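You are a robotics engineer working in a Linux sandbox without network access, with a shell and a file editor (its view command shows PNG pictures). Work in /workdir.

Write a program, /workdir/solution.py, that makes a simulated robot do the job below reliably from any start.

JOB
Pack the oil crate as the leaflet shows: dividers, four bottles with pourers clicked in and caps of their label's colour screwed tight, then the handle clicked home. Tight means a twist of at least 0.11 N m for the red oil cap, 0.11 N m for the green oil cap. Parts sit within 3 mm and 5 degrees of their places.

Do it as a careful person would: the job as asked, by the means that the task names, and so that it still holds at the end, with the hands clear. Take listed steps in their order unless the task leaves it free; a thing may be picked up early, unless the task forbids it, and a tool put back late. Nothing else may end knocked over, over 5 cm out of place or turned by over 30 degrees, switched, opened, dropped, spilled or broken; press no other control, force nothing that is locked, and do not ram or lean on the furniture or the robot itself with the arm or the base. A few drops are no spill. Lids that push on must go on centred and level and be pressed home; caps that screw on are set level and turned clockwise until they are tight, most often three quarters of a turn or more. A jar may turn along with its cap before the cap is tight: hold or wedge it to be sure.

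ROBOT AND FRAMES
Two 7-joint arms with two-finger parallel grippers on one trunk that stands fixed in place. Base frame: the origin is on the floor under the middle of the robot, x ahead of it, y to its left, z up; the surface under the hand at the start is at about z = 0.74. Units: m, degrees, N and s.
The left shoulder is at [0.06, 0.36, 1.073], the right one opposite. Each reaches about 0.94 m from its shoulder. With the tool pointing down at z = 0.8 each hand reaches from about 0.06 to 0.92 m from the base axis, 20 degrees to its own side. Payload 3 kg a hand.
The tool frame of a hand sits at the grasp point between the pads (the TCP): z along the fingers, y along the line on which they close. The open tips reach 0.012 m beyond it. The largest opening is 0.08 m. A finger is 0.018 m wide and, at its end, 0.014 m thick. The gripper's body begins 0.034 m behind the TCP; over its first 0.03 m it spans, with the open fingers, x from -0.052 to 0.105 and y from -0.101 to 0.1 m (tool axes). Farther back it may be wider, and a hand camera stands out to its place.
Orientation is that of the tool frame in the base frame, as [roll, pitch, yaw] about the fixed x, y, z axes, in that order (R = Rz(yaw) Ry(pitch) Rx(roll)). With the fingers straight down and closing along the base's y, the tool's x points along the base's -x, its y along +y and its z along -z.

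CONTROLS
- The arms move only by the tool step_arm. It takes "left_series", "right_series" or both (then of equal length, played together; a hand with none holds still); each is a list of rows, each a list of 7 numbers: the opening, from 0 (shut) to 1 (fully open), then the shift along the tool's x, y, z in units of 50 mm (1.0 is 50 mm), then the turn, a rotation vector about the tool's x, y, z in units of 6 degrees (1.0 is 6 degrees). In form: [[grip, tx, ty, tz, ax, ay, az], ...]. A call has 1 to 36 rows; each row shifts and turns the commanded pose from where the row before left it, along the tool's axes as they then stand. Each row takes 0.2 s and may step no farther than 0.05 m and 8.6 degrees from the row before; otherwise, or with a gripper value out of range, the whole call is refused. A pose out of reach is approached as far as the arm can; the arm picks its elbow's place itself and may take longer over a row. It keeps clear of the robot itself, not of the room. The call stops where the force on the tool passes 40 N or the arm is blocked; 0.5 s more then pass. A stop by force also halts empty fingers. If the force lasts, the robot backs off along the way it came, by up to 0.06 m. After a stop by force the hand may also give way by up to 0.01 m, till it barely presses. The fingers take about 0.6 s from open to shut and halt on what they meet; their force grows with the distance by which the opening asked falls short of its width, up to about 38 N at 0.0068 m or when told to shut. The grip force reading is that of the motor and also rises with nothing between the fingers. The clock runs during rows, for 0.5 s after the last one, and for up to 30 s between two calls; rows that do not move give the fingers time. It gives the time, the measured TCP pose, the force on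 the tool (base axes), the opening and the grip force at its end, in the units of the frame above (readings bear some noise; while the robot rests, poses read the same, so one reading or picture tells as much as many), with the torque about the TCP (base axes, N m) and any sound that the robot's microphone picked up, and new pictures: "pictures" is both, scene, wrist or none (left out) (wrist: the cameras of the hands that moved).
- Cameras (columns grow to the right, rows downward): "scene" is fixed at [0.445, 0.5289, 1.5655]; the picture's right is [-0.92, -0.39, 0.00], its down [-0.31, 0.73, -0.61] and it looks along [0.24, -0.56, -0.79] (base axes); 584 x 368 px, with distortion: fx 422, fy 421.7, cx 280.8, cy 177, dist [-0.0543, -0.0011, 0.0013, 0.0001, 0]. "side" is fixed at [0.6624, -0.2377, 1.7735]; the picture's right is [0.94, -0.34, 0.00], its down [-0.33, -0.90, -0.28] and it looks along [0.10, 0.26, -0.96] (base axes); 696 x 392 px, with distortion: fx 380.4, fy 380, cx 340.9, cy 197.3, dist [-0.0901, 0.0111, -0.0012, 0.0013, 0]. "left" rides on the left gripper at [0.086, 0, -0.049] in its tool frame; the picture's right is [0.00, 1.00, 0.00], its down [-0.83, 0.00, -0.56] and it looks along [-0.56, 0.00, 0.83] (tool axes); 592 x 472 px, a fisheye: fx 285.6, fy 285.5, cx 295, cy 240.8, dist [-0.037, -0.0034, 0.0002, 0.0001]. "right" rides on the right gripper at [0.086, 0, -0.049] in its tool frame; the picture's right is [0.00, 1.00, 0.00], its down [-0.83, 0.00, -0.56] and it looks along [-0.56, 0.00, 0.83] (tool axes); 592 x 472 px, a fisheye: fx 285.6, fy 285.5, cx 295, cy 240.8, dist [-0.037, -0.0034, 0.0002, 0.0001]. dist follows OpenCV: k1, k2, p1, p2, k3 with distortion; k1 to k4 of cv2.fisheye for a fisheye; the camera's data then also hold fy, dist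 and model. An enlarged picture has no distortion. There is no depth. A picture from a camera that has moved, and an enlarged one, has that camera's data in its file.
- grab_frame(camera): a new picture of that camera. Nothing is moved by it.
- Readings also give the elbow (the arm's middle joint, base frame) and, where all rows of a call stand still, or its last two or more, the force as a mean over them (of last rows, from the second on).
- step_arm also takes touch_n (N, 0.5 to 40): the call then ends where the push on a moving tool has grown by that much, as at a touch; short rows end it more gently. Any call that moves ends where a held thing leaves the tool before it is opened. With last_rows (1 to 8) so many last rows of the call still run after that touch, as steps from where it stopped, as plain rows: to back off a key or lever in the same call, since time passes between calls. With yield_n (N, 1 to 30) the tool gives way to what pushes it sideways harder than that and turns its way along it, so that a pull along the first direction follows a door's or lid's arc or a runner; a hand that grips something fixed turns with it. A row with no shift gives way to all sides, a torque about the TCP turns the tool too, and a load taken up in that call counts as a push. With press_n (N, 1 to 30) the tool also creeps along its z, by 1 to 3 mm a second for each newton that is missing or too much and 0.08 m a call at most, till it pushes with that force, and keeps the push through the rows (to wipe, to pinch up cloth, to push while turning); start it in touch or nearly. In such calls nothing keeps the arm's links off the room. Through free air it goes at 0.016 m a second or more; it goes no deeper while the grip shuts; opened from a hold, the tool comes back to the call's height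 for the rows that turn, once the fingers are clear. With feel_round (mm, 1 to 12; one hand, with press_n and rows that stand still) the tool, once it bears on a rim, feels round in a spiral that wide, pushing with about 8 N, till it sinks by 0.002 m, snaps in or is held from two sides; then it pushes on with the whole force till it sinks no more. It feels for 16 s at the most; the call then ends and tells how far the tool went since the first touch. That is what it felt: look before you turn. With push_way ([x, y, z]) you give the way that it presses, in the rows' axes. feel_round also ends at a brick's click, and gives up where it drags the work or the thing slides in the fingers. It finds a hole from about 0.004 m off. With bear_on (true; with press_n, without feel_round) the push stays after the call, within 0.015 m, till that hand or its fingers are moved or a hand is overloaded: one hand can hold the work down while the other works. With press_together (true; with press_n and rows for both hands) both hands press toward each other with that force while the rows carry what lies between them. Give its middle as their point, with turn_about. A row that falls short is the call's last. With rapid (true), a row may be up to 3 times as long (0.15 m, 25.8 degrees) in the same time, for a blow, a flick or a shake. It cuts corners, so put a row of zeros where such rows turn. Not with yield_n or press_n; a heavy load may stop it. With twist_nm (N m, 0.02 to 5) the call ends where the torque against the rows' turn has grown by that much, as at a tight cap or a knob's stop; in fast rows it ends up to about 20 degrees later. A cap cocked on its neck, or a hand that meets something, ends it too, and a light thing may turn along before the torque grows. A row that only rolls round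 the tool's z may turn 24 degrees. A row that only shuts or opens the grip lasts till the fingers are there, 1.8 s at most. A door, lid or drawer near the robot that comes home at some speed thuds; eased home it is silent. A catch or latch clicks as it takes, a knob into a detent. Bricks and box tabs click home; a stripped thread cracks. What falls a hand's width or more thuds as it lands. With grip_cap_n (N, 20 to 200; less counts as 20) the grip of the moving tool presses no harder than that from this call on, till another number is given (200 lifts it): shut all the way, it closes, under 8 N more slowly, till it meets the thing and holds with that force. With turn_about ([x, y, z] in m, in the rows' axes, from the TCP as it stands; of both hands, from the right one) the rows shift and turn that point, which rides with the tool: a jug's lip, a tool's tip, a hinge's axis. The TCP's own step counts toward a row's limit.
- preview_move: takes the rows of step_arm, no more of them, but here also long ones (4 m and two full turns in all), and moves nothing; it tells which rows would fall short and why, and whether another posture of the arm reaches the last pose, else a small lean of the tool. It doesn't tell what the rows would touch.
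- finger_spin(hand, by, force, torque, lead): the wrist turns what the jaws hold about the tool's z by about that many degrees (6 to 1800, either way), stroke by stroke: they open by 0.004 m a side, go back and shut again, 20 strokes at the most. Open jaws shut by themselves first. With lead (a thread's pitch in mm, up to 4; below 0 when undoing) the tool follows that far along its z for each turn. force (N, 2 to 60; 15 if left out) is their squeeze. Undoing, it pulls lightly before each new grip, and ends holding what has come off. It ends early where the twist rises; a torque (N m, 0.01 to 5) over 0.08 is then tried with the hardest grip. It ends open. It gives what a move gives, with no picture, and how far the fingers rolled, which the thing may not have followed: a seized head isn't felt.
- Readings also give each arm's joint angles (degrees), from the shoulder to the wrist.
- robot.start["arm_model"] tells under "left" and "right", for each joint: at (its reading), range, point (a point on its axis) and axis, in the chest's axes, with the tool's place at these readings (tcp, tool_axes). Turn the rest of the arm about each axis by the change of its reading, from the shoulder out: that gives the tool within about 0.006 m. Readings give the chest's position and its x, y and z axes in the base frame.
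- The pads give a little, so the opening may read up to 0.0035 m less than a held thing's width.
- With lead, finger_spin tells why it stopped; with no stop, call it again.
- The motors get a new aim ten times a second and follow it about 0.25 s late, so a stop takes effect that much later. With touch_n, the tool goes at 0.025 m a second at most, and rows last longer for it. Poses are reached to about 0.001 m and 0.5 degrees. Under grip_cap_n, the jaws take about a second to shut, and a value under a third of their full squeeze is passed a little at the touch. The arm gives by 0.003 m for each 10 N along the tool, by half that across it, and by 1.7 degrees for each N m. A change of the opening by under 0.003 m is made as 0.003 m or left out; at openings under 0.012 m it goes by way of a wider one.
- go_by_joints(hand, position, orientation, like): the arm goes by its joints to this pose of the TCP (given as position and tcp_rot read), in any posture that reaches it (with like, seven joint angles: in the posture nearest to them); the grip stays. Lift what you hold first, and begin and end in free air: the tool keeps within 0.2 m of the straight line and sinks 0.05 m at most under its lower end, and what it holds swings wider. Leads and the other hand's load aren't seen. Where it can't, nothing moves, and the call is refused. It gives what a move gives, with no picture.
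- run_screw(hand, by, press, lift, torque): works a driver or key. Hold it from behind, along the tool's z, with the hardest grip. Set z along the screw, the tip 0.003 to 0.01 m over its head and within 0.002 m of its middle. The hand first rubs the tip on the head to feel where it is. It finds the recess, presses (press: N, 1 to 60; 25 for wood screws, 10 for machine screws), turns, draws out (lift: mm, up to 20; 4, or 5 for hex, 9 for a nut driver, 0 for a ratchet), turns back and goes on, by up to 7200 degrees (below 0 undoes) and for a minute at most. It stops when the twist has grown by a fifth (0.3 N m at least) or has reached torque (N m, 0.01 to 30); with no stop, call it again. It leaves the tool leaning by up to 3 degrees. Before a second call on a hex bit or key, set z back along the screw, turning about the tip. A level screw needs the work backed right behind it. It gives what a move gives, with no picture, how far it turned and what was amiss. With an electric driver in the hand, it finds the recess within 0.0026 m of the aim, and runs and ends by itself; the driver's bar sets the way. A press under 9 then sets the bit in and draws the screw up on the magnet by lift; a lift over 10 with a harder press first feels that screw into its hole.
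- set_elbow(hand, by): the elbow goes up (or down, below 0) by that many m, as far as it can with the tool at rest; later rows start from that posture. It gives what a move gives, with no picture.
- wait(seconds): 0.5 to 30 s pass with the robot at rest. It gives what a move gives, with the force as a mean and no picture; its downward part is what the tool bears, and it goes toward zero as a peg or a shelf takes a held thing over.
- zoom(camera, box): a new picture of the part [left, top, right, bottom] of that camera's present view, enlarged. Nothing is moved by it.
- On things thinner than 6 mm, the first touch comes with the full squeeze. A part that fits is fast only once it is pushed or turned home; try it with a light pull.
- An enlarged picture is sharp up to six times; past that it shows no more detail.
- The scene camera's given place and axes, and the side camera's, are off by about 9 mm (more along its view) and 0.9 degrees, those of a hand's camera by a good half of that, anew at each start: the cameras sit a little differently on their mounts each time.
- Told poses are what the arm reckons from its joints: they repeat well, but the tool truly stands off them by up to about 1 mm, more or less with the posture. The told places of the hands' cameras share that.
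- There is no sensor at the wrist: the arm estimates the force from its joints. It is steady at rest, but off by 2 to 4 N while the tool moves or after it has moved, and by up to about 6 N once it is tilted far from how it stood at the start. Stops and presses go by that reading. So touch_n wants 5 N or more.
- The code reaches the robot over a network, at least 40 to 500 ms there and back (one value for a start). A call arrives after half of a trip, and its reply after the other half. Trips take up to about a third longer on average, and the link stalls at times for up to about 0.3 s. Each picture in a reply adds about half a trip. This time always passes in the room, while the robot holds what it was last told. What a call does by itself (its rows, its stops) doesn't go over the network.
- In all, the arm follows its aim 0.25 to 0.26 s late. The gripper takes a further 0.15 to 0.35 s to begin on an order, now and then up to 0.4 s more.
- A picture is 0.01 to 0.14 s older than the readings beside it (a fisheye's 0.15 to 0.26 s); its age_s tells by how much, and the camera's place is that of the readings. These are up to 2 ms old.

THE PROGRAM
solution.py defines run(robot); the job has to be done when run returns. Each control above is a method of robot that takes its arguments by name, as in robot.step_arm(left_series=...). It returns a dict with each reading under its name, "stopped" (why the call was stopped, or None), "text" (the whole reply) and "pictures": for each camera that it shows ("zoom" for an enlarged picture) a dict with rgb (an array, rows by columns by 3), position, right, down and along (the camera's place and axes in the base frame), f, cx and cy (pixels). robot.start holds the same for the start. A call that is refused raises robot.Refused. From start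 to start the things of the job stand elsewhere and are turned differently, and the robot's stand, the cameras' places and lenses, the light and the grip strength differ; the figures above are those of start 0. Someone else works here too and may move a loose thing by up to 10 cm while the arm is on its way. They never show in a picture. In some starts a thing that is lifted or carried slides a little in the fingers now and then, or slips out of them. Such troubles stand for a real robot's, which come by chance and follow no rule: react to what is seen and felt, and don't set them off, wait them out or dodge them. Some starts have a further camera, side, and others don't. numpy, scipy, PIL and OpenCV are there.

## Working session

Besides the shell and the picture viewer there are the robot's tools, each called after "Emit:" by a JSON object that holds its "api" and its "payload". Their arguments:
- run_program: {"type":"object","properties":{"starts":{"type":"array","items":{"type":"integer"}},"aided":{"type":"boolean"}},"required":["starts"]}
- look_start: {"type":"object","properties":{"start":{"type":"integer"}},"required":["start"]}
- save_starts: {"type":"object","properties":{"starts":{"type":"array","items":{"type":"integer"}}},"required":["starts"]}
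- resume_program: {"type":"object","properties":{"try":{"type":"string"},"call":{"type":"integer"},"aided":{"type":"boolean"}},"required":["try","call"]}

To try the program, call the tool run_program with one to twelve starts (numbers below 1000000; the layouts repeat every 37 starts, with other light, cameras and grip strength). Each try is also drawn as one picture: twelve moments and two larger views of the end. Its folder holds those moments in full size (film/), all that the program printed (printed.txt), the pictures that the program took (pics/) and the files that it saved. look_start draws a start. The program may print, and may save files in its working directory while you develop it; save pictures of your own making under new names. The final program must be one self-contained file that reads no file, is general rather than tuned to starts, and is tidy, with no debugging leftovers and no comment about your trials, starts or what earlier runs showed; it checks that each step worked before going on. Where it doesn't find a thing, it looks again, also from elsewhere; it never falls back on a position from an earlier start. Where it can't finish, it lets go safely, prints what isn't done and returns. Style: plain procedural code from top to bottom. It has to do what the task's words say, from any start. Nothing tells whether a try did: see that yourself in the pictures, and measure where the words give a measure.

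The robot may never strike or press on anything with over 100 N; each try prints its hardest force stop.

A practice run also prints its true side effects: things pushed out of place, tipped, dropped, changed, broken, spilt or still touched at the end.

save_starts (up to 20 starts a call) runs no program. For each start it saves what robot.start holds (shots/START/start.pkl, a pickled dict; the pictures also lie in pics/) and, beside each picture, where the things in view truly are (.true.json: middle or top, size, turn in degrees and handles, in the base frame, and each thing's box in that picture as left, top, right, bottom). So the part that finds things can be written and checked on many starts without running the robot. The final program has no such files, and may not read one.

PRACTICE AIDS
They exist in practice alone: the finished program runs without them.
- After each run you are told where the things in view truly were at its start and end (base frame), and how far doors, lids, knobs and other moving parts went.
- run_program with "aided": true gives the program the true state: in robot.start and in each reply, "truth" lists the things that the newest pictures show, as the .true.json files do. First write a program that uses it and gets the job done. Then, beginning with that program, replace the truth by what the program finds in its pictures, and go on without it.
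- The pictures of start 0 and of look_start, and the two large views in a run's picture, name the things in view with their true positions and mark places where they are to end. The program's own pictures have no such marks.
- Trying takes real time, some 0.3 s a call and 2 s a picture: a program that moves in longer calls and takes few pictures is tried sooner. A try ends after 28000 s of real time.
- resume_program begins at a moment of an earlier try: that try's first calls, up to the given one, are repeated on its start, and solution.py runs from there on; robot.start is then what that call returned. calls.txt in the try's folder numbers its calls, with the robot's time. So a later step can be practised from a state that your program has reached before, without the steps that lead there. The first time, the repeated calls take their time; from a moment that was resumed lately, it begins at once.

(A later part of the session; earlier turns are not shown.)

View /workdir/view/a.png

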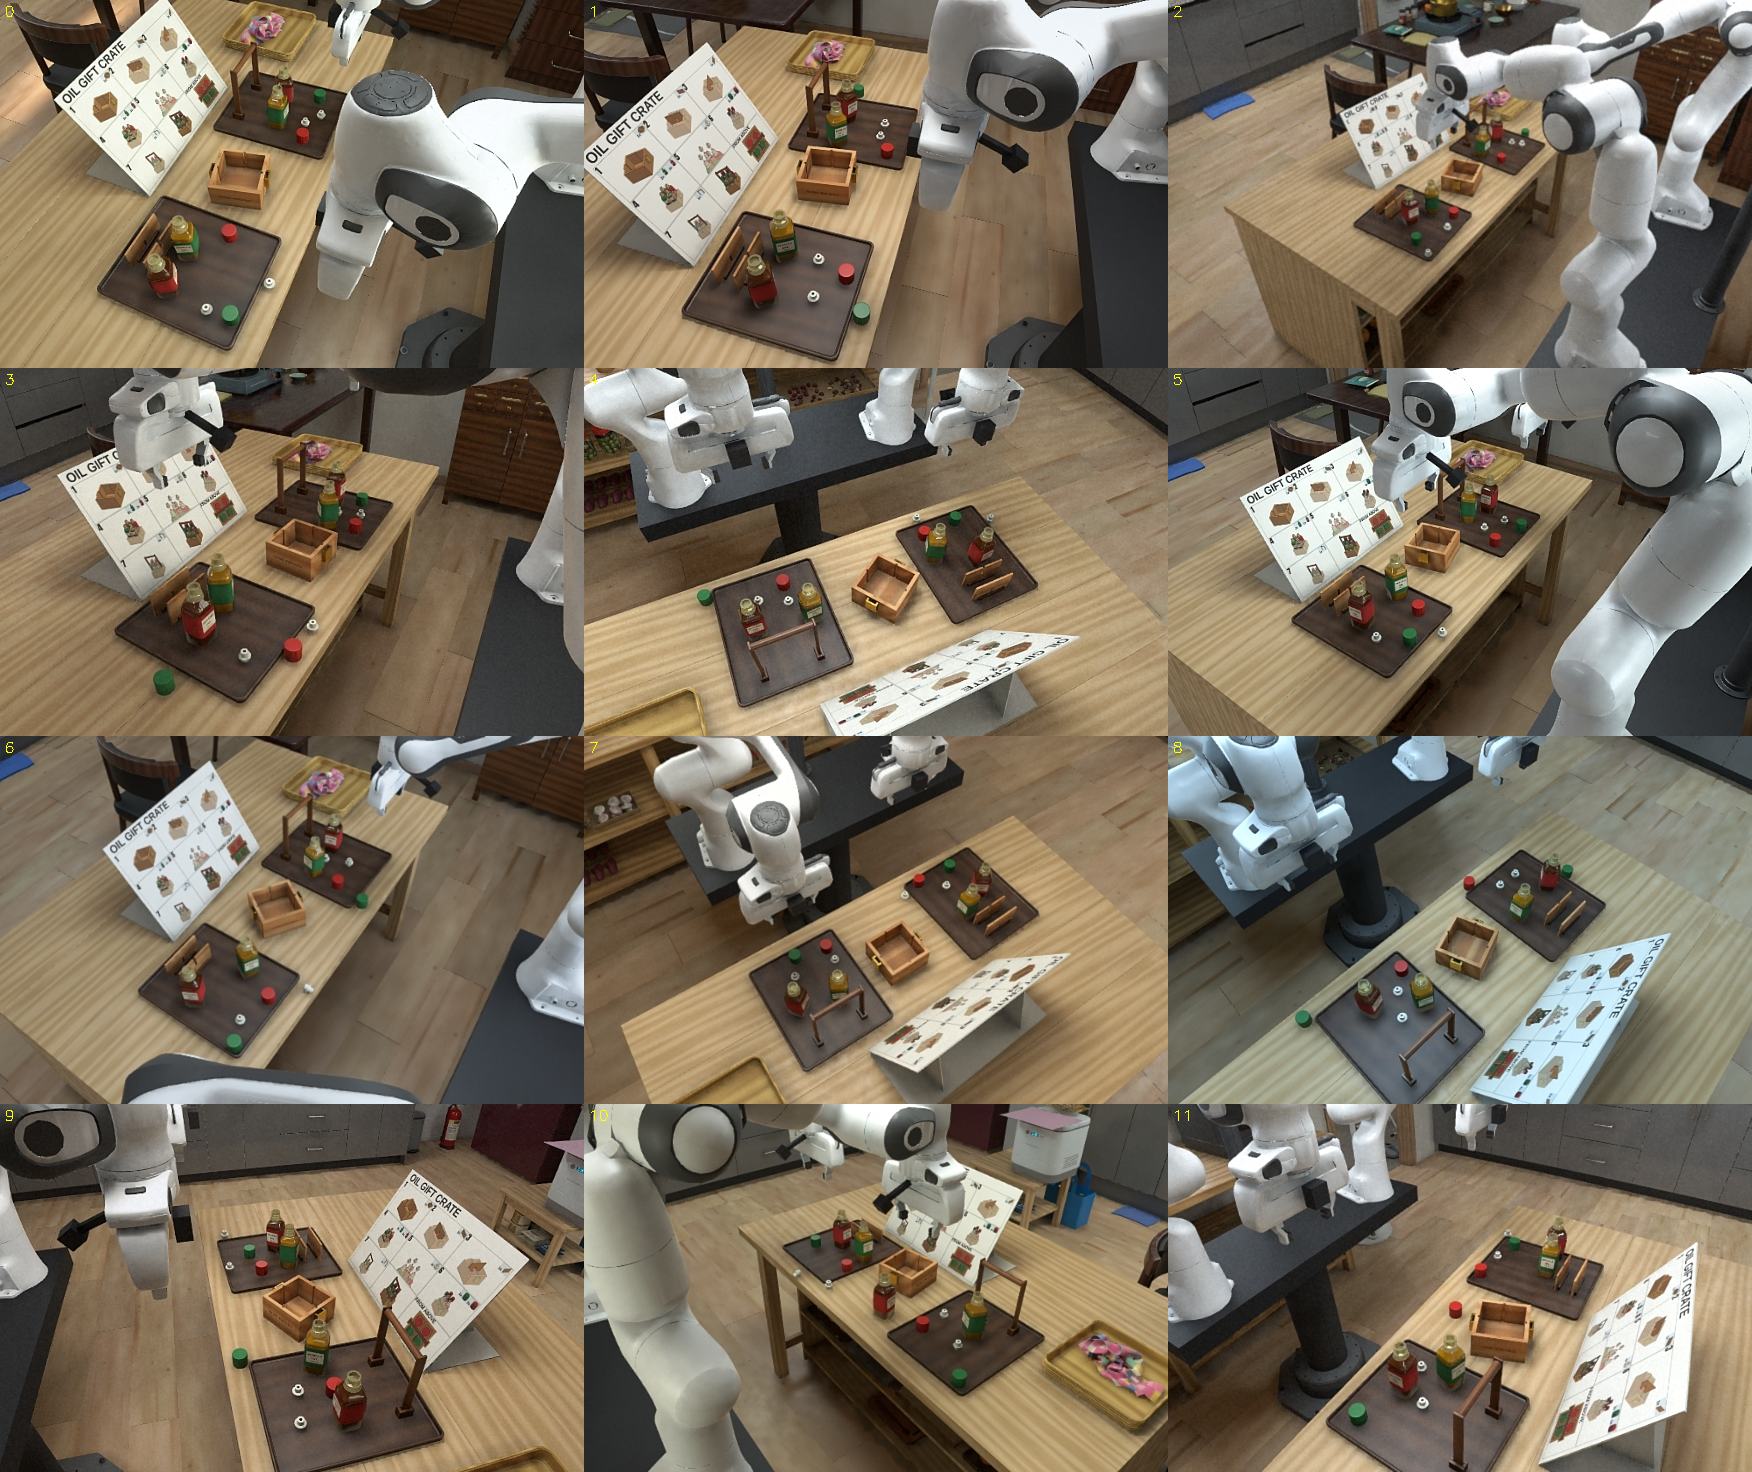

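```bash
cd /workdir; cat > tools/tr.py <<'E'
import json,glob,pickle,numpy as np
def truth(s):
    T={}
    for f in glob.glob(f'/workdir/shots/{s}/pics/*.true.json'):
        for t in json.load(open(f))['things']:
            T[(t['name'],tuple(t['centre']))]=t
    return [T[k] for k in sorted(T)]
E
python3 -c "
import sys; sys.path.insert(0,'tools')
from tr import *
ab={'oil gift crate':'CR','slotted divider':'D','sesame oil bottle':'S','perilla oil bottle':'P','oil pourer':'p','red oil cap':'r','green oil cap':'g','crate handle':'H'}
for s in range(37):
    T=truth(s)
    d=pickle.load(open(f'shots/{s}/start.pkl','rb'))
    print(s,len(T),list(d['pictures']),d['left_position'],d['right_position'],d['chest position'])
    print('   ',' '.join('%s(%d,%d,%d|%d%s)'%(ab.get(t['name'],t['name']),t['centre'][0]*1000,t['centre'][1]*1000,t['foot_top_z'][0]*1000,t['yaw'],(' T%d'%t['tilt']) if t['tilt'] else '') for t in T))
"
```

```text
0 16 ['scene', 'right', 'left', 'side'] [0.4641, 0.2236, 1.0364] [0.6035, -0.2393, 1.0227] [0.0, -0.0, 1.073]
    H(879,-263,745|-88) g(647,305,745|-5) g(696,-347,745|168) CR(769,6,740|13) p(606,212,740|109) p(669,-283,745|30) p(697,311,745|63) p(698,-240,745|-88) P(768,-216,745|-88) P(796,209,745|26) r(687,-187,745|29) r(731,143,745|-2) S(782,-293,745|-61) S(794,297,745|-57) D(845,235,745|-90) D(890,235,745|-90 T180)
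1 16 ['scene', 'right', 'left', 'side'] [0.5164, 0.1665, 1.0419] [0.5284, -0.2029, 1.0305] [-0.0001, -0.0, 1.0731]
    H(875,-254,745|-89) g(603,269,740|-14) g(811,-420,740|86) CR(775,-36,740|8) p(694,-231,745|-89) p(695,-287,745|-89) p(700,263,745|-90) p(719,182,745|-169) P(792,179,745|33) P(801,-182,745|46) r(654,200,745|135) r(663,-175,745|-89) S(791,284,745|-55) S(806,-286,745|61) D(845,235,745|-90) D(890,235,745|-90 T180)
2 16 ['scene', 'right', 'left', 'side'] [0.6122, 0.1885, 1.0988] [0.47, -0.2578, 1.0529] [-0.0002, -0.0, 1.0728]
    H(830,-325,745|-90) g(649,291,745|-167) g(678,-472,740|-168) CR(705,-45,740|-74) p(584,316,745|117) p(604,187,745|-63) p(648,-390,745|174) p(687,-376,745|102) P(700,143,745|128) P(744,-240,745|-90) r(625,123,745|-87) r(660,-245,745|-128) S(726,226,745|-109) S(755,-360,745|-39) D(795,218,745|-87) D(840,220,745|-87 T180)
3 16 ['scene', 'right', 'left', 'side'] [0.6656, 0.1078, 1.0607] [0.5272, -0.3237, 1.1234] [-0.0002, 0.0002, 1.0729]
    H(730,-375,745|-90) g(552,-462,745|-169) g(610,282,740|-60) CR(579,-150,740|176) p(454,40,740|80) p(524,168,745|-14) p(527,-390,745|35) p(587,-374,745|-10) P(587,-308,745|-49) P(641,75,745|124) r(456,113,740|100) r(515,-321,745|82) S(620,-425,745|-90) S(624,164,745|-91) D(698,113,745|-91) D(743,112,745|-91 T180)
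4 16 ['scene', 'right', 'left', 'side'] [0.539, 0.2634, 1.0666] [0.4901, -0.1969, 1.1226] [-0.0001, -0.0, 1.073]
    H(714,-224,745|-91) g(472,-363,740|-43) g(505,330,745|169) CR(633,44,740|124) p(452,236,740|53) p(533,-247,745|-91) p(539,432,740|-157) p(564,-181,745|153) P(588,210,745|-28) P(618,-140,745|92) r(511,-177,745|-134) r(516,223,745|-102) S(603,-271,745|-91) S(646,310,745|94) D(695,285,745|-90) D(740,285,745|-90 T180)
5 16 ['scene', 'right', 'left', 'side'] [0.5081, 0.2418, 1.1093] [0.4791, -0.2341, 1.0626] [-0.0002, -0.0001, 1.073]
    H(730,-225,745|-90) g(492,-252,745|-33) g(496,303,745|27) CR(642,4,740|103) p(447,242,740|-63) p(550,-253,745|-90) p(562,344,745|-45) p(582,-184,745|25) P(620,194,745|68) P(654,-205,745|116) r(520,-140,745|-90) r(537,214,745|-124) S(625,319,745|6) S(627,-287,745|3) D(695,285,745|-90) D(740,285,745|-90 T180)
6 16 ['scene', 'right', 'left', 'side'] [0.4262, 0.5655, 1.1212] [0.558, -0.4146, 1.048] [0.0001, -0.0, 1.073]
    H(833,-436,745|-92) g(559,-336,740|142) g(595,192,745|-128) CR(732,-173,740|56) p(537,-22,733|-138 T112) p(621,137,745|25) p(662,-451,745|132) p(729,-427,745|178) P(688,12,745|-120) P(733,-368,745|162) r(601,53,745|-144) r(649,-358,745|-6) S(738,-484,745|-169) S(745,148,745|28) D(795,85,745|-90) D(840,85,745|-90 T180)
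7 16 ['scene', 'right', 'left', 'side'] [0.409, 0.0344, 1.0627] [0.532, -0.365, 1.0217] [0.0002, 0.0001, 1.073]
    H(730,-375,745|-90) g(485,161,745|55) g(501,-375,745|25) CR(645,-146,740|91) p(494,-10,740|49) p(534,111,745|-87) p(550,-403,745|-90) p(564,-290,745|-106) P(637,100,745|-176) P(657,-332,745|-118) r(478,51,745|-105) r(520,-290,745|-90) S(600,178,745|-127) S(627,-435,745|127) D(678,146,745|-87) D(723,148,745|-87 T180)
8 16 ['scene', 'right', 'left', 'side'] [0.5781, 0.1427, 1.0926] [0.5029, -0.3552, 1.0923] [-0.0001, -0.0001, 1.073]
    H(830,-375,745|-90) g(560,-521,740|32) g(729,281,740|23) CR(701,-122,740|-71) p(622,103,745|28) p(626,166,745|-36) p(662,-321,745|-57) p(719,-358,745|-13) P(723,-295,745|-114) P(726,59,745|-177) r(554,45,740|115) r(625,-276,745|-87) S(648,-390,745|106) S(717,200,745|-54) D(795,135,745|-90) D(840,135,745|-90 T180)
9 16 ['scene', 'right', 'left', 'side'] [0.5423, 0.2687, 1.0864] [0.4956, -0.1871, 1.0782] [0.0, 0.0001, 1.0731]
    H(880,-225,745|-90) g(605,-87,740|-1) g(698,301,745|10) CR(764,20,740|-60) p(632,244,745|-92) p(642,430,740|68) p(685,-266,745|-60) p(700,-197,745|-90) P(754,-141,745|152) P(795,227,745|-118) r(715,212,745|-38) r(769,-211,745|-24) S(770,-275,745|-90) S(779,314,745|141) D(841,279,745|-88) D(886,280,745|-88 T180)
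10 16 ['scene', 'right', 'left', 'side'] [0.5919, 0.0979, 1.0758] [0.5855, -0.2958, 1.092] [-0.0001, 0.0001, 1.073]
    H(833,-346,745|-89) g(600,-447,745|-156) g(668,259,745|65) CR(775,-72,740|10) p(531,145,733|-95 T112) p(573,39,740|100) p(680,-365,745|-12) p(738,-259,745|87) P(741,98,745|-1) P(745,-352,745|68) r(661,-259,745|-113) r(664,78,745|161) S(622,-151,740|-167) S(732,200,745|-171) D(795,185,745|-90) D(840,185,745|-90 T180)
11 16 ['scene', 'right', 'left', 'side'] [0.5943, 0.177, 1.0933] [0.5165, -0.3157, 1.086] [0.0001, -0.0, 1.073]
    H(865,-339,745|-92) g(652,-416,745|-92) g(670,270,745|-90) CR(793,-88,740|-161) p(623,328,740|-127) p(651,193,745|-132) p(689,-257,745|-31) p(742,-331,745|147) P(757,-250,745|73) P(801,195,745|-172) r(644,102,745|-130) r(661,-65,740|128) S(686,-313,745|178) S(789,281,745|-48) D(845,185,745|-90) D(890,185,745|-90 T180)
12 16 ['scene', 'right', 'left', 'side'] [0.5343, 0.1679, 1.1068] [0.6529, -0.2291, 1.0725] [-0.0001, -0.0001, 1.073]
    H(873,-265,745|-89) g(603,297,740|-22) g(692,-360,745|-121) CR(705,-19,740|-17) p(646,231,745|-39) p(674,286,745|-72) p(683,-238,745|-140) p(777,-241,745|86) P(772,167,745|98) P(790,-179,745|-108) r(598,136,740|-1) r(662,-183,745|-89) S(752,303,745|-10) S(764,-316,745|-89) D(846,230,745|-90) D(891,230,745|-90 T180)
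13 16 ['scene', 'right', 'left', 'side'] [0.5184, 0.1432, 1.1197] [0.462, -0.2273, 1.0213] [0.0, 0.0, 1.073]
    H(719,-330,745|-89) g(491,-312,745|83) g(540,269,745|-150) CR(690,-73,740|-176) p(457,123,740|-130) p(538,-306,745|-89) p(539,-362,745|-89) p(550,213,745|-90) P(594,113,745|59) P(619,-315,745|-109) r(496,192,745|135) r(518,-147,740|117) S(610,-382,745|-89) S(645,273,745|-104) D(695,185,745|-90) D(740,185,745|-90 T180)
14 16 ['scene', 'right', 'left', 'side'] [0.5179, 0.1938, 1.0634] [0.4771, -0.1944, 1.0871] [0.0, 0.0, 1.0731]
    H(830,-275,745|-90) g(620,-360,745|-90) g(658,281,745|-163) CR(795,-30,740|-10) p(552,129,740|-7) p(566,87,740|-111) p(620,-296,745|-86) p(711,-198,745|43) P(651,-192,745|-18) P(730,217,745|89) r(610,-128,740|60) r(646,224,745|-137) S(707,-329,745|-15) S(734,322,745|-163) D(800,254,745|-91) D(845,254,745|-91 T180)
15 16 ['scene', 'right', 'left', 'side'] [0.5831, 0.1246, 1.0895] [0.5595, -0.382, 1.0683] [0.0001, -0.0, 1.0731]
    H(723,-365,745|-96) g(452,223,740|18) g(490,-380,745|-63) CR(682,-103,740|75) p(510,-130,740|-173) p(531,-332,745|-148) p(556,131,745|-48) p(604,329,740|23) P(620,153,745|-22) P(647,-274,745|-48) r(492,154,745|48) r(523,-258,745|-96) S(581,256,745|105) S(621,-373,745|116) D(695,185,745|-90) D(740,185,745|-90 T180)
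16 16 ['scene', 'right', 'left', 'side'] [0.523, 0.1206, 1.0824] [0.5509, -0.4018, 1.0341] [0.0002, -0.0001, 1.0728]
    H(830,-375,745|-90) g(612,-522,740|46) g(621,218,745|57) CR(792,-115,740|-22) p(567,-12,740|78) p(624,-230,740|47) p(626,146,745|-13) p(650,-403,745|-90) P(737,74,745|-65) P(759,-400,745|-118) r(651,60,745|-146) r(710,-323,745|25) S(651,-346,745|94) S(709,197,745|-88) D(785,150,745|-88) D(830,151,745|-88 T180)
17 16 ['scene', 'right', 'left', 'side'] [0.5173, 0.0429, 1.1148] [0.4768, -0.3027, 1.0252] [-0.0001, 0.0, 1.073]
    H(830,-425,745|-90) g(657,-523,745|103) g(659,117,745|65) CR(735,-164,740|-103) p(560,222,740|28) p(597,43,745|63) p(616,-444,745|-152) p(624,-206,740|-75) P(743,35,745|-39) P(752,-400,745|-104) r(633,-334,745|142) r(658,14,745|-167) S(720,-475,745|-90) S(746,146,745|-69) D(795,85,745|-90) D(840,85,745|-90 T180)
18 16 ['scene', 'right', 'left', 'side'] [0.5381, 0.2338, 1.1166] [0.4662, -0.2516, 1.0843] [-0.0002, 0.0, 1.0729]
    H(832,-289,745|-92) g(604,297,745|-143) g(685,-392,745|54) CR(759,-35,740|44) p(554,185,740|127) p(623,400,733|12 T112) p(631,-211,745|-168) p(670,-336,745|6) P(706,-266,745|-175) P(735,151,745|-48) r(620,150,745|-90) r(626,-86,740|147) S(681,312,745|-173) S(721,-336,745|-92) D(795,235,745|-90) D(840,235,745|-90 T180)
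19 16 ['scene', 'right', 'left', 'side'] [0.5388, 0.2499, 1.0519] [0.4647, -0.2345, 1.0377] [-0.0, -0.0001, 1.0728]
    H(710,-240,745|-92) g(531,-318,745|52) g(541,317,745|43) CR(662,16,740|-96) p(456,245,740|-18) p(524,-216,745|108) p(529,-262,745|-92) p(574,431,740|-163) P(528,-154,745|34) P(637,267,745|165) r(451,175,740|-39) r(525,-15,740|-82) S(598,-287,745|-92) S(620,335,745|-90) D(695,285,745|-90) D(740,285,745|-90 T180)
20 16 ['scene', 'right', 'left', 'side'] [0.5537, 0.2763, 1.0179] [0.4996, -0.2078, 1.0442] [-0.0, -0.0002, 1.0728]
    H(780,-225,745|-90) g(503,326,740|65) g(665,-332,745|-120) CR(611,33,740|-73) p(544,250,745|-147) p(578,-198,745|103) p(600,313,745|-90) p(677,-224,745|-104) P(662,-129,745|-98) P(676,260,745|145) r(570,-140,745|-90) r(582,179,745|-50) S(592,-256,745|147) S(668,378,745|-88) D(745,285,745|-90) D(790,285,745|-90 T180)
21 16 ['scene', 'right', 'left', 'side'] [0.5292, 0.3399, 1.0335] [0.6338, -0.2505, 1.0324] [0.0001, 0.0002, 1.073]
    H(830,-225,745|-90) g(554,414,740|50) g(620,-310,745|-90) CR(668,47,740|-12) p(553,288,740|-21) p(591,350,745|-25) p(612,-142,745|9) p(652,-160,745|75) P(713,-129,745|-5) P(729,267,745|149) r(661,247,745|93) r(749,-206,745|-47) S(654,-257,745|175) S(725,376,745|-142) D(795,285,745|-90) D(840,285,745|-90 T180)
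22 16 ['scene', 'right', 'left', 'side'] [0.4798, 0.0722, 1.0306] [0.5494, -0.4326, 1.0816] [0.0, 0.0001, 1.0729]
    H(830,-375,745|-90) g(554,-273,740|12) g(639,199,745|-10) CR(726,-120,740|-121) p(553,206,740|-157) p(556,130,740|-136) p(612,-383,745|-89) p(650,-347,745|-90) P(712,-347,745|147) P(728,94,745|-33) r(600,48,745|-131) r(620,-290,745|-90) S(691,-435,745|-117) S(708,208,745|132) D(795,135,745|-90) D(840,135,745|-90 T180)
23 16 ['scene', 'right', 'left', 'side'] [0.6362, 0.2234, 1.0233] [0.6485, -0.2265, 1.0543] [-0.0, -0.0001, 1.0732]
    H(880,-275,745|-90) g(645,-322,745|-134) g(695,339,745|-89) CR(763,-25,740|-143) p(606,160,740|170) p(609,97,740|-157) p(702,-335,745|-91) p(719,-246,745|127) P(786,-189,745|-122) P(791,211,745|105) r(667,-172,745|-28) r(687,157,745|108) S(787,324,745|-121) S(788,-314,745|168) D(845,235,745|-90) D(890,235,745|-90 T180)
24 16 ['scene', 'right', 'left', 'side'] [0.6092, 0.1608, 1.0474] [0.5178, -0.2508, 1.087] [-0.0, -0.0, 1.0731]
    H(830,-275,745|-90) g(553,283,740|-133) g(719,-372,745|-29) CR(657,-26,740|123) p(552,146,740|37) p(665,348,745|152) p(667,-230,745|-53) p(670,-329,745|82) P(720,185,745|-90) P(754,-187,745|-165) r(620,-190,745|-90) r(625,129,745|95) S(719,322,745|83) S(720,-325,745|-90) D(795,235,745|-90) D(840,235,745|-90 T180)
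25 16 ['scene', 'right', 'left', 'side'] [0.6212, 0.2504, 1.0187] [0.4838, -0.258, 1.089] [0.0, -0.0001, 1.0729]
    H(764,-367,745|-98) g(525,-356,745|153) g(637,332,740|-126) CR(732,-48,740|-155) p(503,112,740|40) p(523,17,733|-125 T112) p(572,-103,740|57) p(574,-337,745|-141) P(674,-262,745|121) P(687,166,745|41) r(556,159,745|-125) r(594,-260,745|103) S(673,-375,745|83) S(681,257,745|145) D(745,185,745|-90) D(790,185,745|-90 T180)
26 16 ['scene', 'right', 'left', 'side'] [0.5577, 0.1329, 1.0911] [0.4658, -0.2454, 1.0478] [0.0001, 0.0001, 1.0732]
    H(823,-393,745|-92) g(594,-453,745|-113) g(625,238,745|146) CR(699,-125,740|-44) p(551,140,740|-72) p(619,151,745|-75) p(644,-359,745|-92) p(695,-381,745|159) P(730,71,745|10) P(737,-310,745|-154) r(600,54,745|159) r(617,-301,745|-92) S(712,-439,745|-92) S(728,186,745|-90) D(803,136,745|-90) D(848,136,745|-90 T180)
27 16 ['scene', 'right', 'left', 'side'] [0.676, 0.1266, 1.1076] [0.4795, -0.2566, 1.1112] [-0.0, -0.0, 1.0728]
    H(725,-358,745|-95) g(490,-443,745|115) g(576,244,745|175) CR(666,-93,740|-179) p(510,-353,745|-3) p(547,95,745|-116) p(553,-286,745|115) p(637,348,733|-1 T112) P(617,-259,745|-124) P(641,95,745|-132) r(498,149,745|-138) r(514,-100,740|-106) S(632,-385,745|72) S(644,264,745|-151) D(695,185,745|-90) D(740,185,745|-90 T180)
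28 16 ['scene', 'right', 'left', 'side'] [0.5655, 0.1163, 1.0985] [0.4684, -0.2457, 1.0713] [0.0001, 0.0001, 1.073]
    H(882,-355,745|-92) g(698,263,745|-69) g(701,-436,745|-3) CR(783,-89,740|87) p(639,250,745|-68) p(668,-175,740|154) p(686,-268,745|-170) p(701,143,745|-6) P(744,-261,745|-12) P(766,90,745|-85) r(672,-113,740|-169) r(693,76,745|97) S(766,218,745|-9) S(800,-379,745|-171) D(845,185,745|-90) D(890,185,745|-90 T180)
29 16 ['scene', 'right', 'left', 'side'] [0.5811, 0.1666, 1.0671] [0.5168, -0.2667, 1.1026] [0.0001, 0.0, 1.0729]
    H(870,-359,745|-91) g(604,272,740|-124) g(640,-375,745|166) CR(793,-95,740|-92) p(637,139,745|99) p(668,-320,745|-171) p(695,-416,745|-78) p(791,282,740|132) P(757,57,745|39) P(799,-306,745|-179) r(603,75,740|65) r(660,-183,740|41) S(754,172,745|-12) S(794,-420,745|-79) D(845,135,745|-90) D(890,135,745|-90 T180)
30 16 ['scene', 'right', 'left', 'side'] [0.5503, 0.1548, 1.04] [0.5751, -0.2776, 1.0732] [-0.0001, -0.0, 1.0731]
    H(880,-275,745|-90) g(598,-384,740|177) g(665,283,745|-48) CR(749,-41,740|123) p(606,92,740|119) p(666,-249,745|42) p(673,215,745|-126) p(677,-301,745|-155) P(742,221,745|10) P(783,-241,745|27) r(670,-190,745|-90) r(699,148,745|18) S(757,309,745|20) S(770,-325,745|-90) D(849,213,745|-91) D(894,212,745|-91 T180)
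31 16 ['scene', 'right', 'left', 'side'] [0.5408, 0.1475, 1.1172] [0.4694, -0.2575, 1.0341] [0.0001, -0.0, 1.0729]
    H(865,-415,745|-95) g(648,244,745|71) g(703,-504,745|122) CR(804,-139,740|-129) p(665,-361,745|141) p(678,55,745|-37) p(683,-428,745|-95) p(717,200,745|49) P(759,-356,745|-95) P(790,42,745|-132) r(641,139,745|-6) r(668,-229,740|148) S(770,-433,745|97) S(810,230,745|-95) D(845,135,745|-90) D(890,135,745|-90 T180)
32 16 ['scene', 'right', 'left', 'side'] [0.5374, 0.3018, 1.0746] [0.5987, -0.2391, 1.1061] [0.0, 0.0, 1.0729]
    H(730,-225,745|-90) g(520,370,745|-90) g(535,-329,745|136) CR(687,12,740|173) p(523,-253,745|-171) p(563,-248,745|-16) p(565,209,745|105) p(588,431,740|-16) P(620,235,745|-90) P(662,-168,745|-13) r(493,285,745|-149) r(520,-140,745|-90) S(519,-31,740|43) S(638,330,745|178) D(695,285,745|-90) D(740,285,745|-90 T180)
33 16 ['scene', 'right', 'left', 'side'] [0.6319, 0.2484, 1.0215] [0.5225, -0.1774, 1.1166] [0.0001, 0.0, 1.073]
    H(730,-225,745|-90) g(498,-372,740|146) g(548,403,745|-105) CR(637,-5,740|89) p(490,138,740|-166) p(498,257,745|-165) p(538,-189,745|6) p(565,-281,745|-60) P(596,-164,745|35) P(619,206,745|157) r(504,198,745|159) r(520,-140,745|-90) S(620,-275,745|-90) S(646,344,745|145) D(698,291,745|-92) D(743,289,745|-92 T180)
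34 16 ['scene', 'right', 'left', 'side'] [0.5939, 0.155, 1.0815] [0.5814, -0.2664, 1.0748] [0.0, 0.0, 1.0731]
    H(830,-325,745|-90) g(553,-386,740|89) g(605,261,745|-6) CR(772,-60,740|128) p(553,116,740|64) p(627,-308,745|-33) p(664,306,745|-105) p(672,-289,745|0) P(690,158,745|-83) P(747,-272,745|29) r(623,-146,740|-62) r(628,127,745|126) S(705,-366,745|152) S(724,277,745|-133) D(797,202,745|-89) D(842,203,745|-89 T180)
35 16 ['scene', 'right', 'left', 'side'] [0.5322, 0.0906, 1.0235] [0.5072, -0.3116, 1.0574] [0.0, -0.0002, 1.0729]
    H(880,-375,745|-90) g(670,220,745|-90) g(711,-472,745|-107) CR(781,-120,740|62) p(662,-205,740|-39) p(663,-413,745|-27) p(663,115,745|-96) p(727,150,745|9) P(751,-288,745|50) P(757,65,745|37) r(660,-297,745|157) r(663,37,745|-112) S(743,-410,745|70) S(756,233,745|104) D(845,135,745|-90) D(890,134,745|-90 T180)
36 16 ['scene', 'right', 'left', 'side'] [0.6438, 0.2591, 1.0701] [0.5766, -0.2976, 1.0303] [0.0002, -0.0001, 1.0729]
    H(811,-340,745|-86) g(569,-278,745|49) g(688,337,740|150) CR(784,-89,740|122) p(555,173,740|-35) p(587,228,745|113) p(634,-381,745|-86) p(646,-285,745|165) P(690,129,745|-130) P(731,-249,745|-42) r(619,-134,740|152) r(633,196,745|167) S(727,259,745|-94) S(739,-370,745|-76) D(795,185,745|-90) D(840,185,745|-90 T180)
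```

```bash
cd /workdir; cat > lib0.py <<'E'
import numpy as np, cv2, pickle, time
from scipy.spatial.transform import Rotation as Rot
def Rm(rpy): return Rot.from_euler('xyz',rpy,degrees=True).as_matrix()
def down(yaw): return Rm([180,0,180+yaw])
class S: pass
def setup(robot):
    S.r=robot; S.last=robot.start; S.grip={'left':1.0,'right':1.0}
    S.st=dict(robot.start)
def upd(r):
    S.last=r; S.st.update(r); return r
def pose(h): return np.array(S.st[h+'_position']),Rm(S.st[h+'_tcp_rot'])
def rows_to(p0,R0,p1,R1,g,step=0.04,ang=7.5,nmin=1):
    rv=Rot.from_matrix(R0.T@R1).as_rotvec()
    n=int(max(nmin,np.ceil(np.linalg.norm(p1-p0)/step),np.ceil(np.degrees(np.linalg.norm(rv))/ang)))
    out=[];R=R0
    for i in range(n):
        d=R.T@((p1-p0)/n)/0.05
        out.append([g,*d,*(np.degrees(rv)/n/6)])
        R=R@Rot.from_rotvec(rv/n).as_matrix()
    return [[float(x) for x in r] for r in out]
def move(h,p,R=None,g=None,step=0.04,ang=7.5,**kw):
    p0,R0=pose(h)
    if R is None:R=R0
    if g is not None:S.grip[h]=g
    rows=rows_to(p0,R0,np.array(p,float),R,S.grip[h],step,ang)
    for i in range(0,len(rows),36):
        r=upd(S.r.step_arm(**{h+'_series':rows[i:i+36]},**kw))
        if r['stopped']: print('STOP',r['stopped']);break
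    return r
def grip(h,g,n=1,**kw):
    S.grip[h]=g
    return upd(S.r.step_arm(**{h+'_series':[[g,0,0,0,0,0,0]]*n},**kw))
CAM=np.array([0.086,0,-0.049]); CR=np.array([[0,1,0],[-0.8276,0,-0.5614],[-0.5614,0,0.8276]]).T
def campose(c,target,yaw):
    "tool pose putting camera at c looking at target; picture's down toward horizontal dir yaw"
    a=np.array(target,float)-np.array(c,float);a/=np.linalg.norm(a)
    rt=np.array([-np.sin(np.radians(yaw)),np.cos(np.radians(yaw)),0]);rt-=a*(rt@a);rt/=np.linalg.norm(rt)
    Rc=np.column_stack([rt,np.cross(a,rt),a]);R=Rc@CR.T
    return np.array(c)-R@CAM,R
def save(name,pic):
    cv2.imwrite(name+'.png',pic['rgb'][...,::-1]); pickle.dump(pic,open(name+'.pkl','wb'))
E
cat lib0.py > solution.py; cat >> solution.py <<'E'
def run(robot):
    setup(robot)
    r=robot.zoom(camera='scene',box=[50,0,240,200]); print(r['text']); print({k:v for k,v in r['pictures']['zoom'].items() if k!='rgb'}, r['pictures']['zoom']['rgb'].shape)
    move('right',[0.45,-0.4,1.1],down(0))
    r=move('left',[0.80,0.0,1.02],Rot.from_euler('y',-20,degrees=True).as_matrix()@down(0)); print(r['text'])
    r=robot.grab_frame(camera='left'); print(r['text'])
    r=robot.zoom(camera='left',box=[150,150,450,400]); print(r['text']); print({k:v for k,v in r['pictures']['zoom'].items() if k!='rgb'}, r['pictures']['zoom']['rgb'].shape)
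    r=move('left',[0.80,0.0,1.02],Rot.from_euler('y',-45,degrees=True).as_matrix()@down(0)); print(r['text'])
    r=robot.grab_frame(camera='left')
    r=robot.zoom(camera='left',box=[150,100,450,350])
    r=move('left',[0.77,0.0,0.9],down(13)); print(r['text'])
    r=robot.grab_frame(camera='left')
    r=robot.zoom(camera='left',box=[190,60,400,260])
E
```

```text
(no output)
```

Emit:
{"api": "run_program", "payload": {"starts": [0], "aided": true}}

```text
start 0: the program ran to its end; ended at 12 s after 11 calls; force stops 0; side effects: none; picture: runs/003_start0/film.png
truly, at the start (base frame, m): oil gift crate middle [0.769, 0.006, 0.773], turned 13.0 degrees; slotted divider middle [0.845, 0.235, 0.773], turned -90.0 degrees; slotted divider middle [0.89, 0.235, 0.773], turned -90.0 degrees; sesame oil bottle middle [0.794, 0.297, 0.809], turned -57.0 degrees; sesame oil bottle middle [0.782, -0.293, 0.809], turned -61.0 degrees; perilla oil bottle middle [0.796, 0.209, 0.809], turned 26.0 degrees; perilla oil bottle middle [0.768, -0.216, 0.809], turned -88.0 degrees; oil pourer middle [0.697, 0.311, 0.756], turned 63.0 degrees; red oil cap middle [0.731, 0.143, 0.76], turned -2.0 degrees; oil pourer middle [0.669, -0.283, 0.756], turned 30.0 degrees; red oil cap middle [0.687, -0.187, 0.76], turned 29.0 degrees; oil pourer middle [0.606, 0.212, 0.751], turned 109.0 degrees; green oil cap middle [0.647, 0.305, 0.76], turned -5.0 degrees; oil pourer middle [0.698, -0.24, 0.756], turned -88.0 degrees; green oil cap middle [0.696, -0.347, 0.76], turned 168.0 degrees; crate handle middle [0.879, -0.263, 0.825], turned -88.0 degrees
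truly, at the end (base frame, m): oil gift crate middle [0.769, 0.006, 0.773], turned 13.0 degrees; slotted divider middle [0.845, 0.235, 0.773], turned -90.0 degrees; slotted divider middle [0.89, 0.235, 0.773], turned -90.0 degrees; sesame oil bottle middle [0.794, 0.297, 0.809], turned -57.0 degrees; sesame oil bottle middle [0.782, -0.293, 0.809], turned -61.0 degrees; perilla oil bottle middle [0.796, 0.209, 0.809], turned 26.0 degrees; perilla oil bottle middle [0.768, -0.216, 0.809], turned -88.0 degrees; oil pourer middle [0.697, 0.311, 0.756], turned 63.0 degrees; red oil cap middle [0.731, 0.143, 0.76], turned -2.0 degrees; oil pourer middle [0.669, -0.283, 0.756], turned 30.0 degrees; red oil cap middle [0.687, -0.187, 0.76], turned 29.0 degrees; oil pourer middle [0.606, 0.212, 0.751], turned 109.0 degrees; green oil cap middle [0.647, 0.305, 0.76], turned -5.0 degrees; oil pourer middle [0.698, -0.24, 0.756], turned -88.0 degrees; green oil cap middle [0.696, -0.347, 0.76], turned 168.0 degrees; crate handle middle [0.879, -0.263, 0.825], turned -88.0 degrees
7, 0.15]
left_gripper_width: 0.0799
left_grip_force: 0.0
left_joint angles: [21.9, 46.6, 9.2, 62.0, -19.3, 55.1, 36.1]
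left_elbow: [0.3201, 0.2411, 1.231]
right_position: [0.4499, -0.4004, 1.1]
right_tcp_rot: [-180.0, 0.0, -180.0]
right_wrist_force: [-0.4, -0.5, 1.4]
right_torque: [0.14, 0.03, -0.15]
right_gripper_width: 0.0799
right_grip_force: 0.1
right_joint angles: [-0.5, -29.0, -4.8, 143.1, -2.6, 65.7, -3.6]
right_elbow: [-0.021, -0.366, 1.3891]
left joints allow a turn about the tool's z of: [250.0, -90.0]
chest position: [0.0001, -0.0001, 1.073]
chest axes: [[1.0, -0.0001, -0.0001], [0.0001, 1.0, 0.0001], [0.0001, -0.0001, 1.0]]
taken
1.51 times; it has an f, cx and cy of its own
{'position': array([7.0310e-01, 5.0000e-04, 1.0361e+00]), 'right': array([-0.0026,  1.    , -0.0011]), 'down': array([0.5833, 0.0024, 0.8123]), 'along': array([ 0.8123,  0.0014, -0.5833]), 'f': 432.0, 'cx': 282.9, 'cy': 218.3, 'age_s': 0.221} (592, 592, 3)
clock: 7.7
left_position: [0.8003, -0.0003, 1.0217]
left_tcp_rot: [179.8, 45.0, 179.9]
left_wrist_force: [-0.3, -1.4, 1.2]
left_torque: [-0.01, 0.16, 0.24]
left_gripper_width: 0.0799
left_grip_force: 0.0
left_joint angles: [32.2, 38.7, -7.6, 83.1, -41.2, 22.8, 61.3]
left_elbow: [0.2872, 0.23, 1.2689]
right_position: [0.45, -0.3997, 1.1]
right_tcp_rot: [-180.0, 0.0, -180.0]
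right_wrist_force: [-0.6, -0.8, 1.5]
right_torque: [0.16, -0.02, -0.17]
right_gripper_width: 0.0799
right_grip_force: 0.0
right_joint angles: [-0.5, -29.0, -4.8, 143.1, -2.6, 65.8, -3.6]
right_elbow: [-0.021, -0.366, 1.3891]
left joints allow a turn about the tool's z of: [280.0, -110.0]
chest position: [0.0, -0.0, 1.073]
chest axes: [[1.0, 0.0001, 0.0], [-0.0001, 1.0, 0.0], [0.0, 0.0, 1.0]]
clock: 10.8
left_position: [0.7693, -0.0004, 0.8995]
left_tcp_rot: [-179.7, 0.0, -167.3]
left_wrist_force: [-1.5, -2.0, -1.8]
left_torque: [0.28, -0.21, 0.23]
left_gripper_width: 0.0799
left_grip_force: 0.0
left_joint angles: [21.8, 61.9, 10.9, 47.2, -9.8, 71.4, 42.8]
left_elbow: [0.349, 0.228, 1.1512]
right_position: [0.4501, -0.3998, 1.1]
right_tcp_rot: [-180.0, 0.0, -180.0]
right_wrist_force: [-0.2, -1.2, 0.8]
right_torque: [0.21, 0.22, -0.05]
right_gripper_width: 0.0799
right_grip_force: 0.1
right_joint angles: [-0.5, -29.0, -4.8, 143.1, -2.6, 65.8, -3.6]
right_elbow: [-0.021, -0.366, 1.3891]
left joints allow a turn about the tool's z of: [260.0, -80.0]
chest position: [0.0001, -0.0, 1.073]
chest axes: [[1.0, 0.0, -0.0001], [0.0, 1.0, 0.0], [0.0001, 0.0, 1.0]]
```

```bash
cd /workdir; ls -R runs | head -60; cat runs/003_start0/calls.txt; head -30 runs/003_start0/printed.txt
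```

```text
runs:
003_start0

runs/003_start0:
calls.txt
film
film.png
pics
printed.txt
solution.py

runs/003_start0/film:
00_0s.png
01_0s.png
02_5s.png
03_5s.png
04_5s.png
05_5s.png
06_11s.png
07_11s.png
08_11s.png
09_11s.png
10_12s.png
11_12s.png

runs/003_start0/pics:
000_left.json
000_left.png
000_right.json
000_right.png
000_scene.json
000_scene.png
000_side.json
000_side.png
001_zoom.json
001_zoom.png
005_left.json
005_left.png
006_zoom.json
006_zoom.png
008_left.json
008_left.png
009_zoom.json
009_zoom.png
012_left.json
012_left.png
013_zoom.json
013_zoom.png
1 0.2 s zoom
2 2.3 s step_arm
3 5.4 s step_arm
4 5.7 s grab_frame
5 6.0 s zoom
6 7.7 s step_arm
7 8.0 s grab_frame
8 8.4 s zoom
9 10.8 s step_arm
10 11.1 s grab_frame
11 11.5 s zoom
1.81 times; it has an f, cx and cy of its own
{'position': array([0.445 , 0.5289, 1.5655]), 'right': array([-0.9189, -0.3944,  0.    ]), 'down': array([-0.3131,  0.7296, -0.608 ]), 'along': array([ 0.2398, -0.5587, -0.7939]), 'f': 763.0, 'cx': 543.7, 'cy': 330.2, 'age_s': 0.083} (372, 584, 3)
clock: 5.4
left_position: [0.7999, 0.0005, 1.0198]
left_tcp_rot: [180.0, 20.1, -179.9]
left_wrist_force: [-1.3, -1.9, -1.7]
left_torque: [0.1, -0.27, 0.15]
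left_gripper_width: 0.0799
left_grip_force: 0.0
left_joint angles: [21.9, 46.6, 9.2, 62.0, -19.3, 55.1, 36.1]
left_elbow: [0.3201, 0.2411, 1.231]
right_position: [0.4499, -0.4004, 1.1]
right_tcp_rot: [-180.0, 0.0, -180.0]
right_wrist_force: [-0.4, -0.5, 1.4]
right_torque: [0.14, 0.03, -0.15]
right_gripper_width: 0.0799
right_grip_force: 0.1
right_joint angles: [-0.5, -29.0, -4.8, 143.1, -2.6, 65.7, -3.6]
right_elbow: [-0.021, -0.366, 1.3891]
left joints allow a turn about the tool's z of: [250.0, -90.0]
chest position: [0.0001, -0.0001, 1.073]
chest axes: [[1.0, -0.0001, -0.0001], [0.0001, 1.0, 0.0001], [0.0001, -0.0001, 1.0]]
taken
1.51 times; it has an f, cx and cy of its own
{'position': array([7.0310e-01, 5.0000e-04, 1.0361e+00]), 'right': array([-0.0026,  1.    , -0.0011]), 'down': array([0.5833, 0.0024, 0.8123]), 'along': array([ 0.8123,  0.0014, -0.5833]), 'f': 432.0, 'cx': 282.9, 'cy': 218.3, 'age_s': 0.221} (592, 592, 3)
clock: 7.7
left_position: [0.8003, -0.0003, 1.0217]
left_tcp_rot: [179.8, 45.0, 179.9]
left_wrist_force: [-0.3, -1.4, 1.2]
left_torque: [-0.01, 0.16, 0.24]
```

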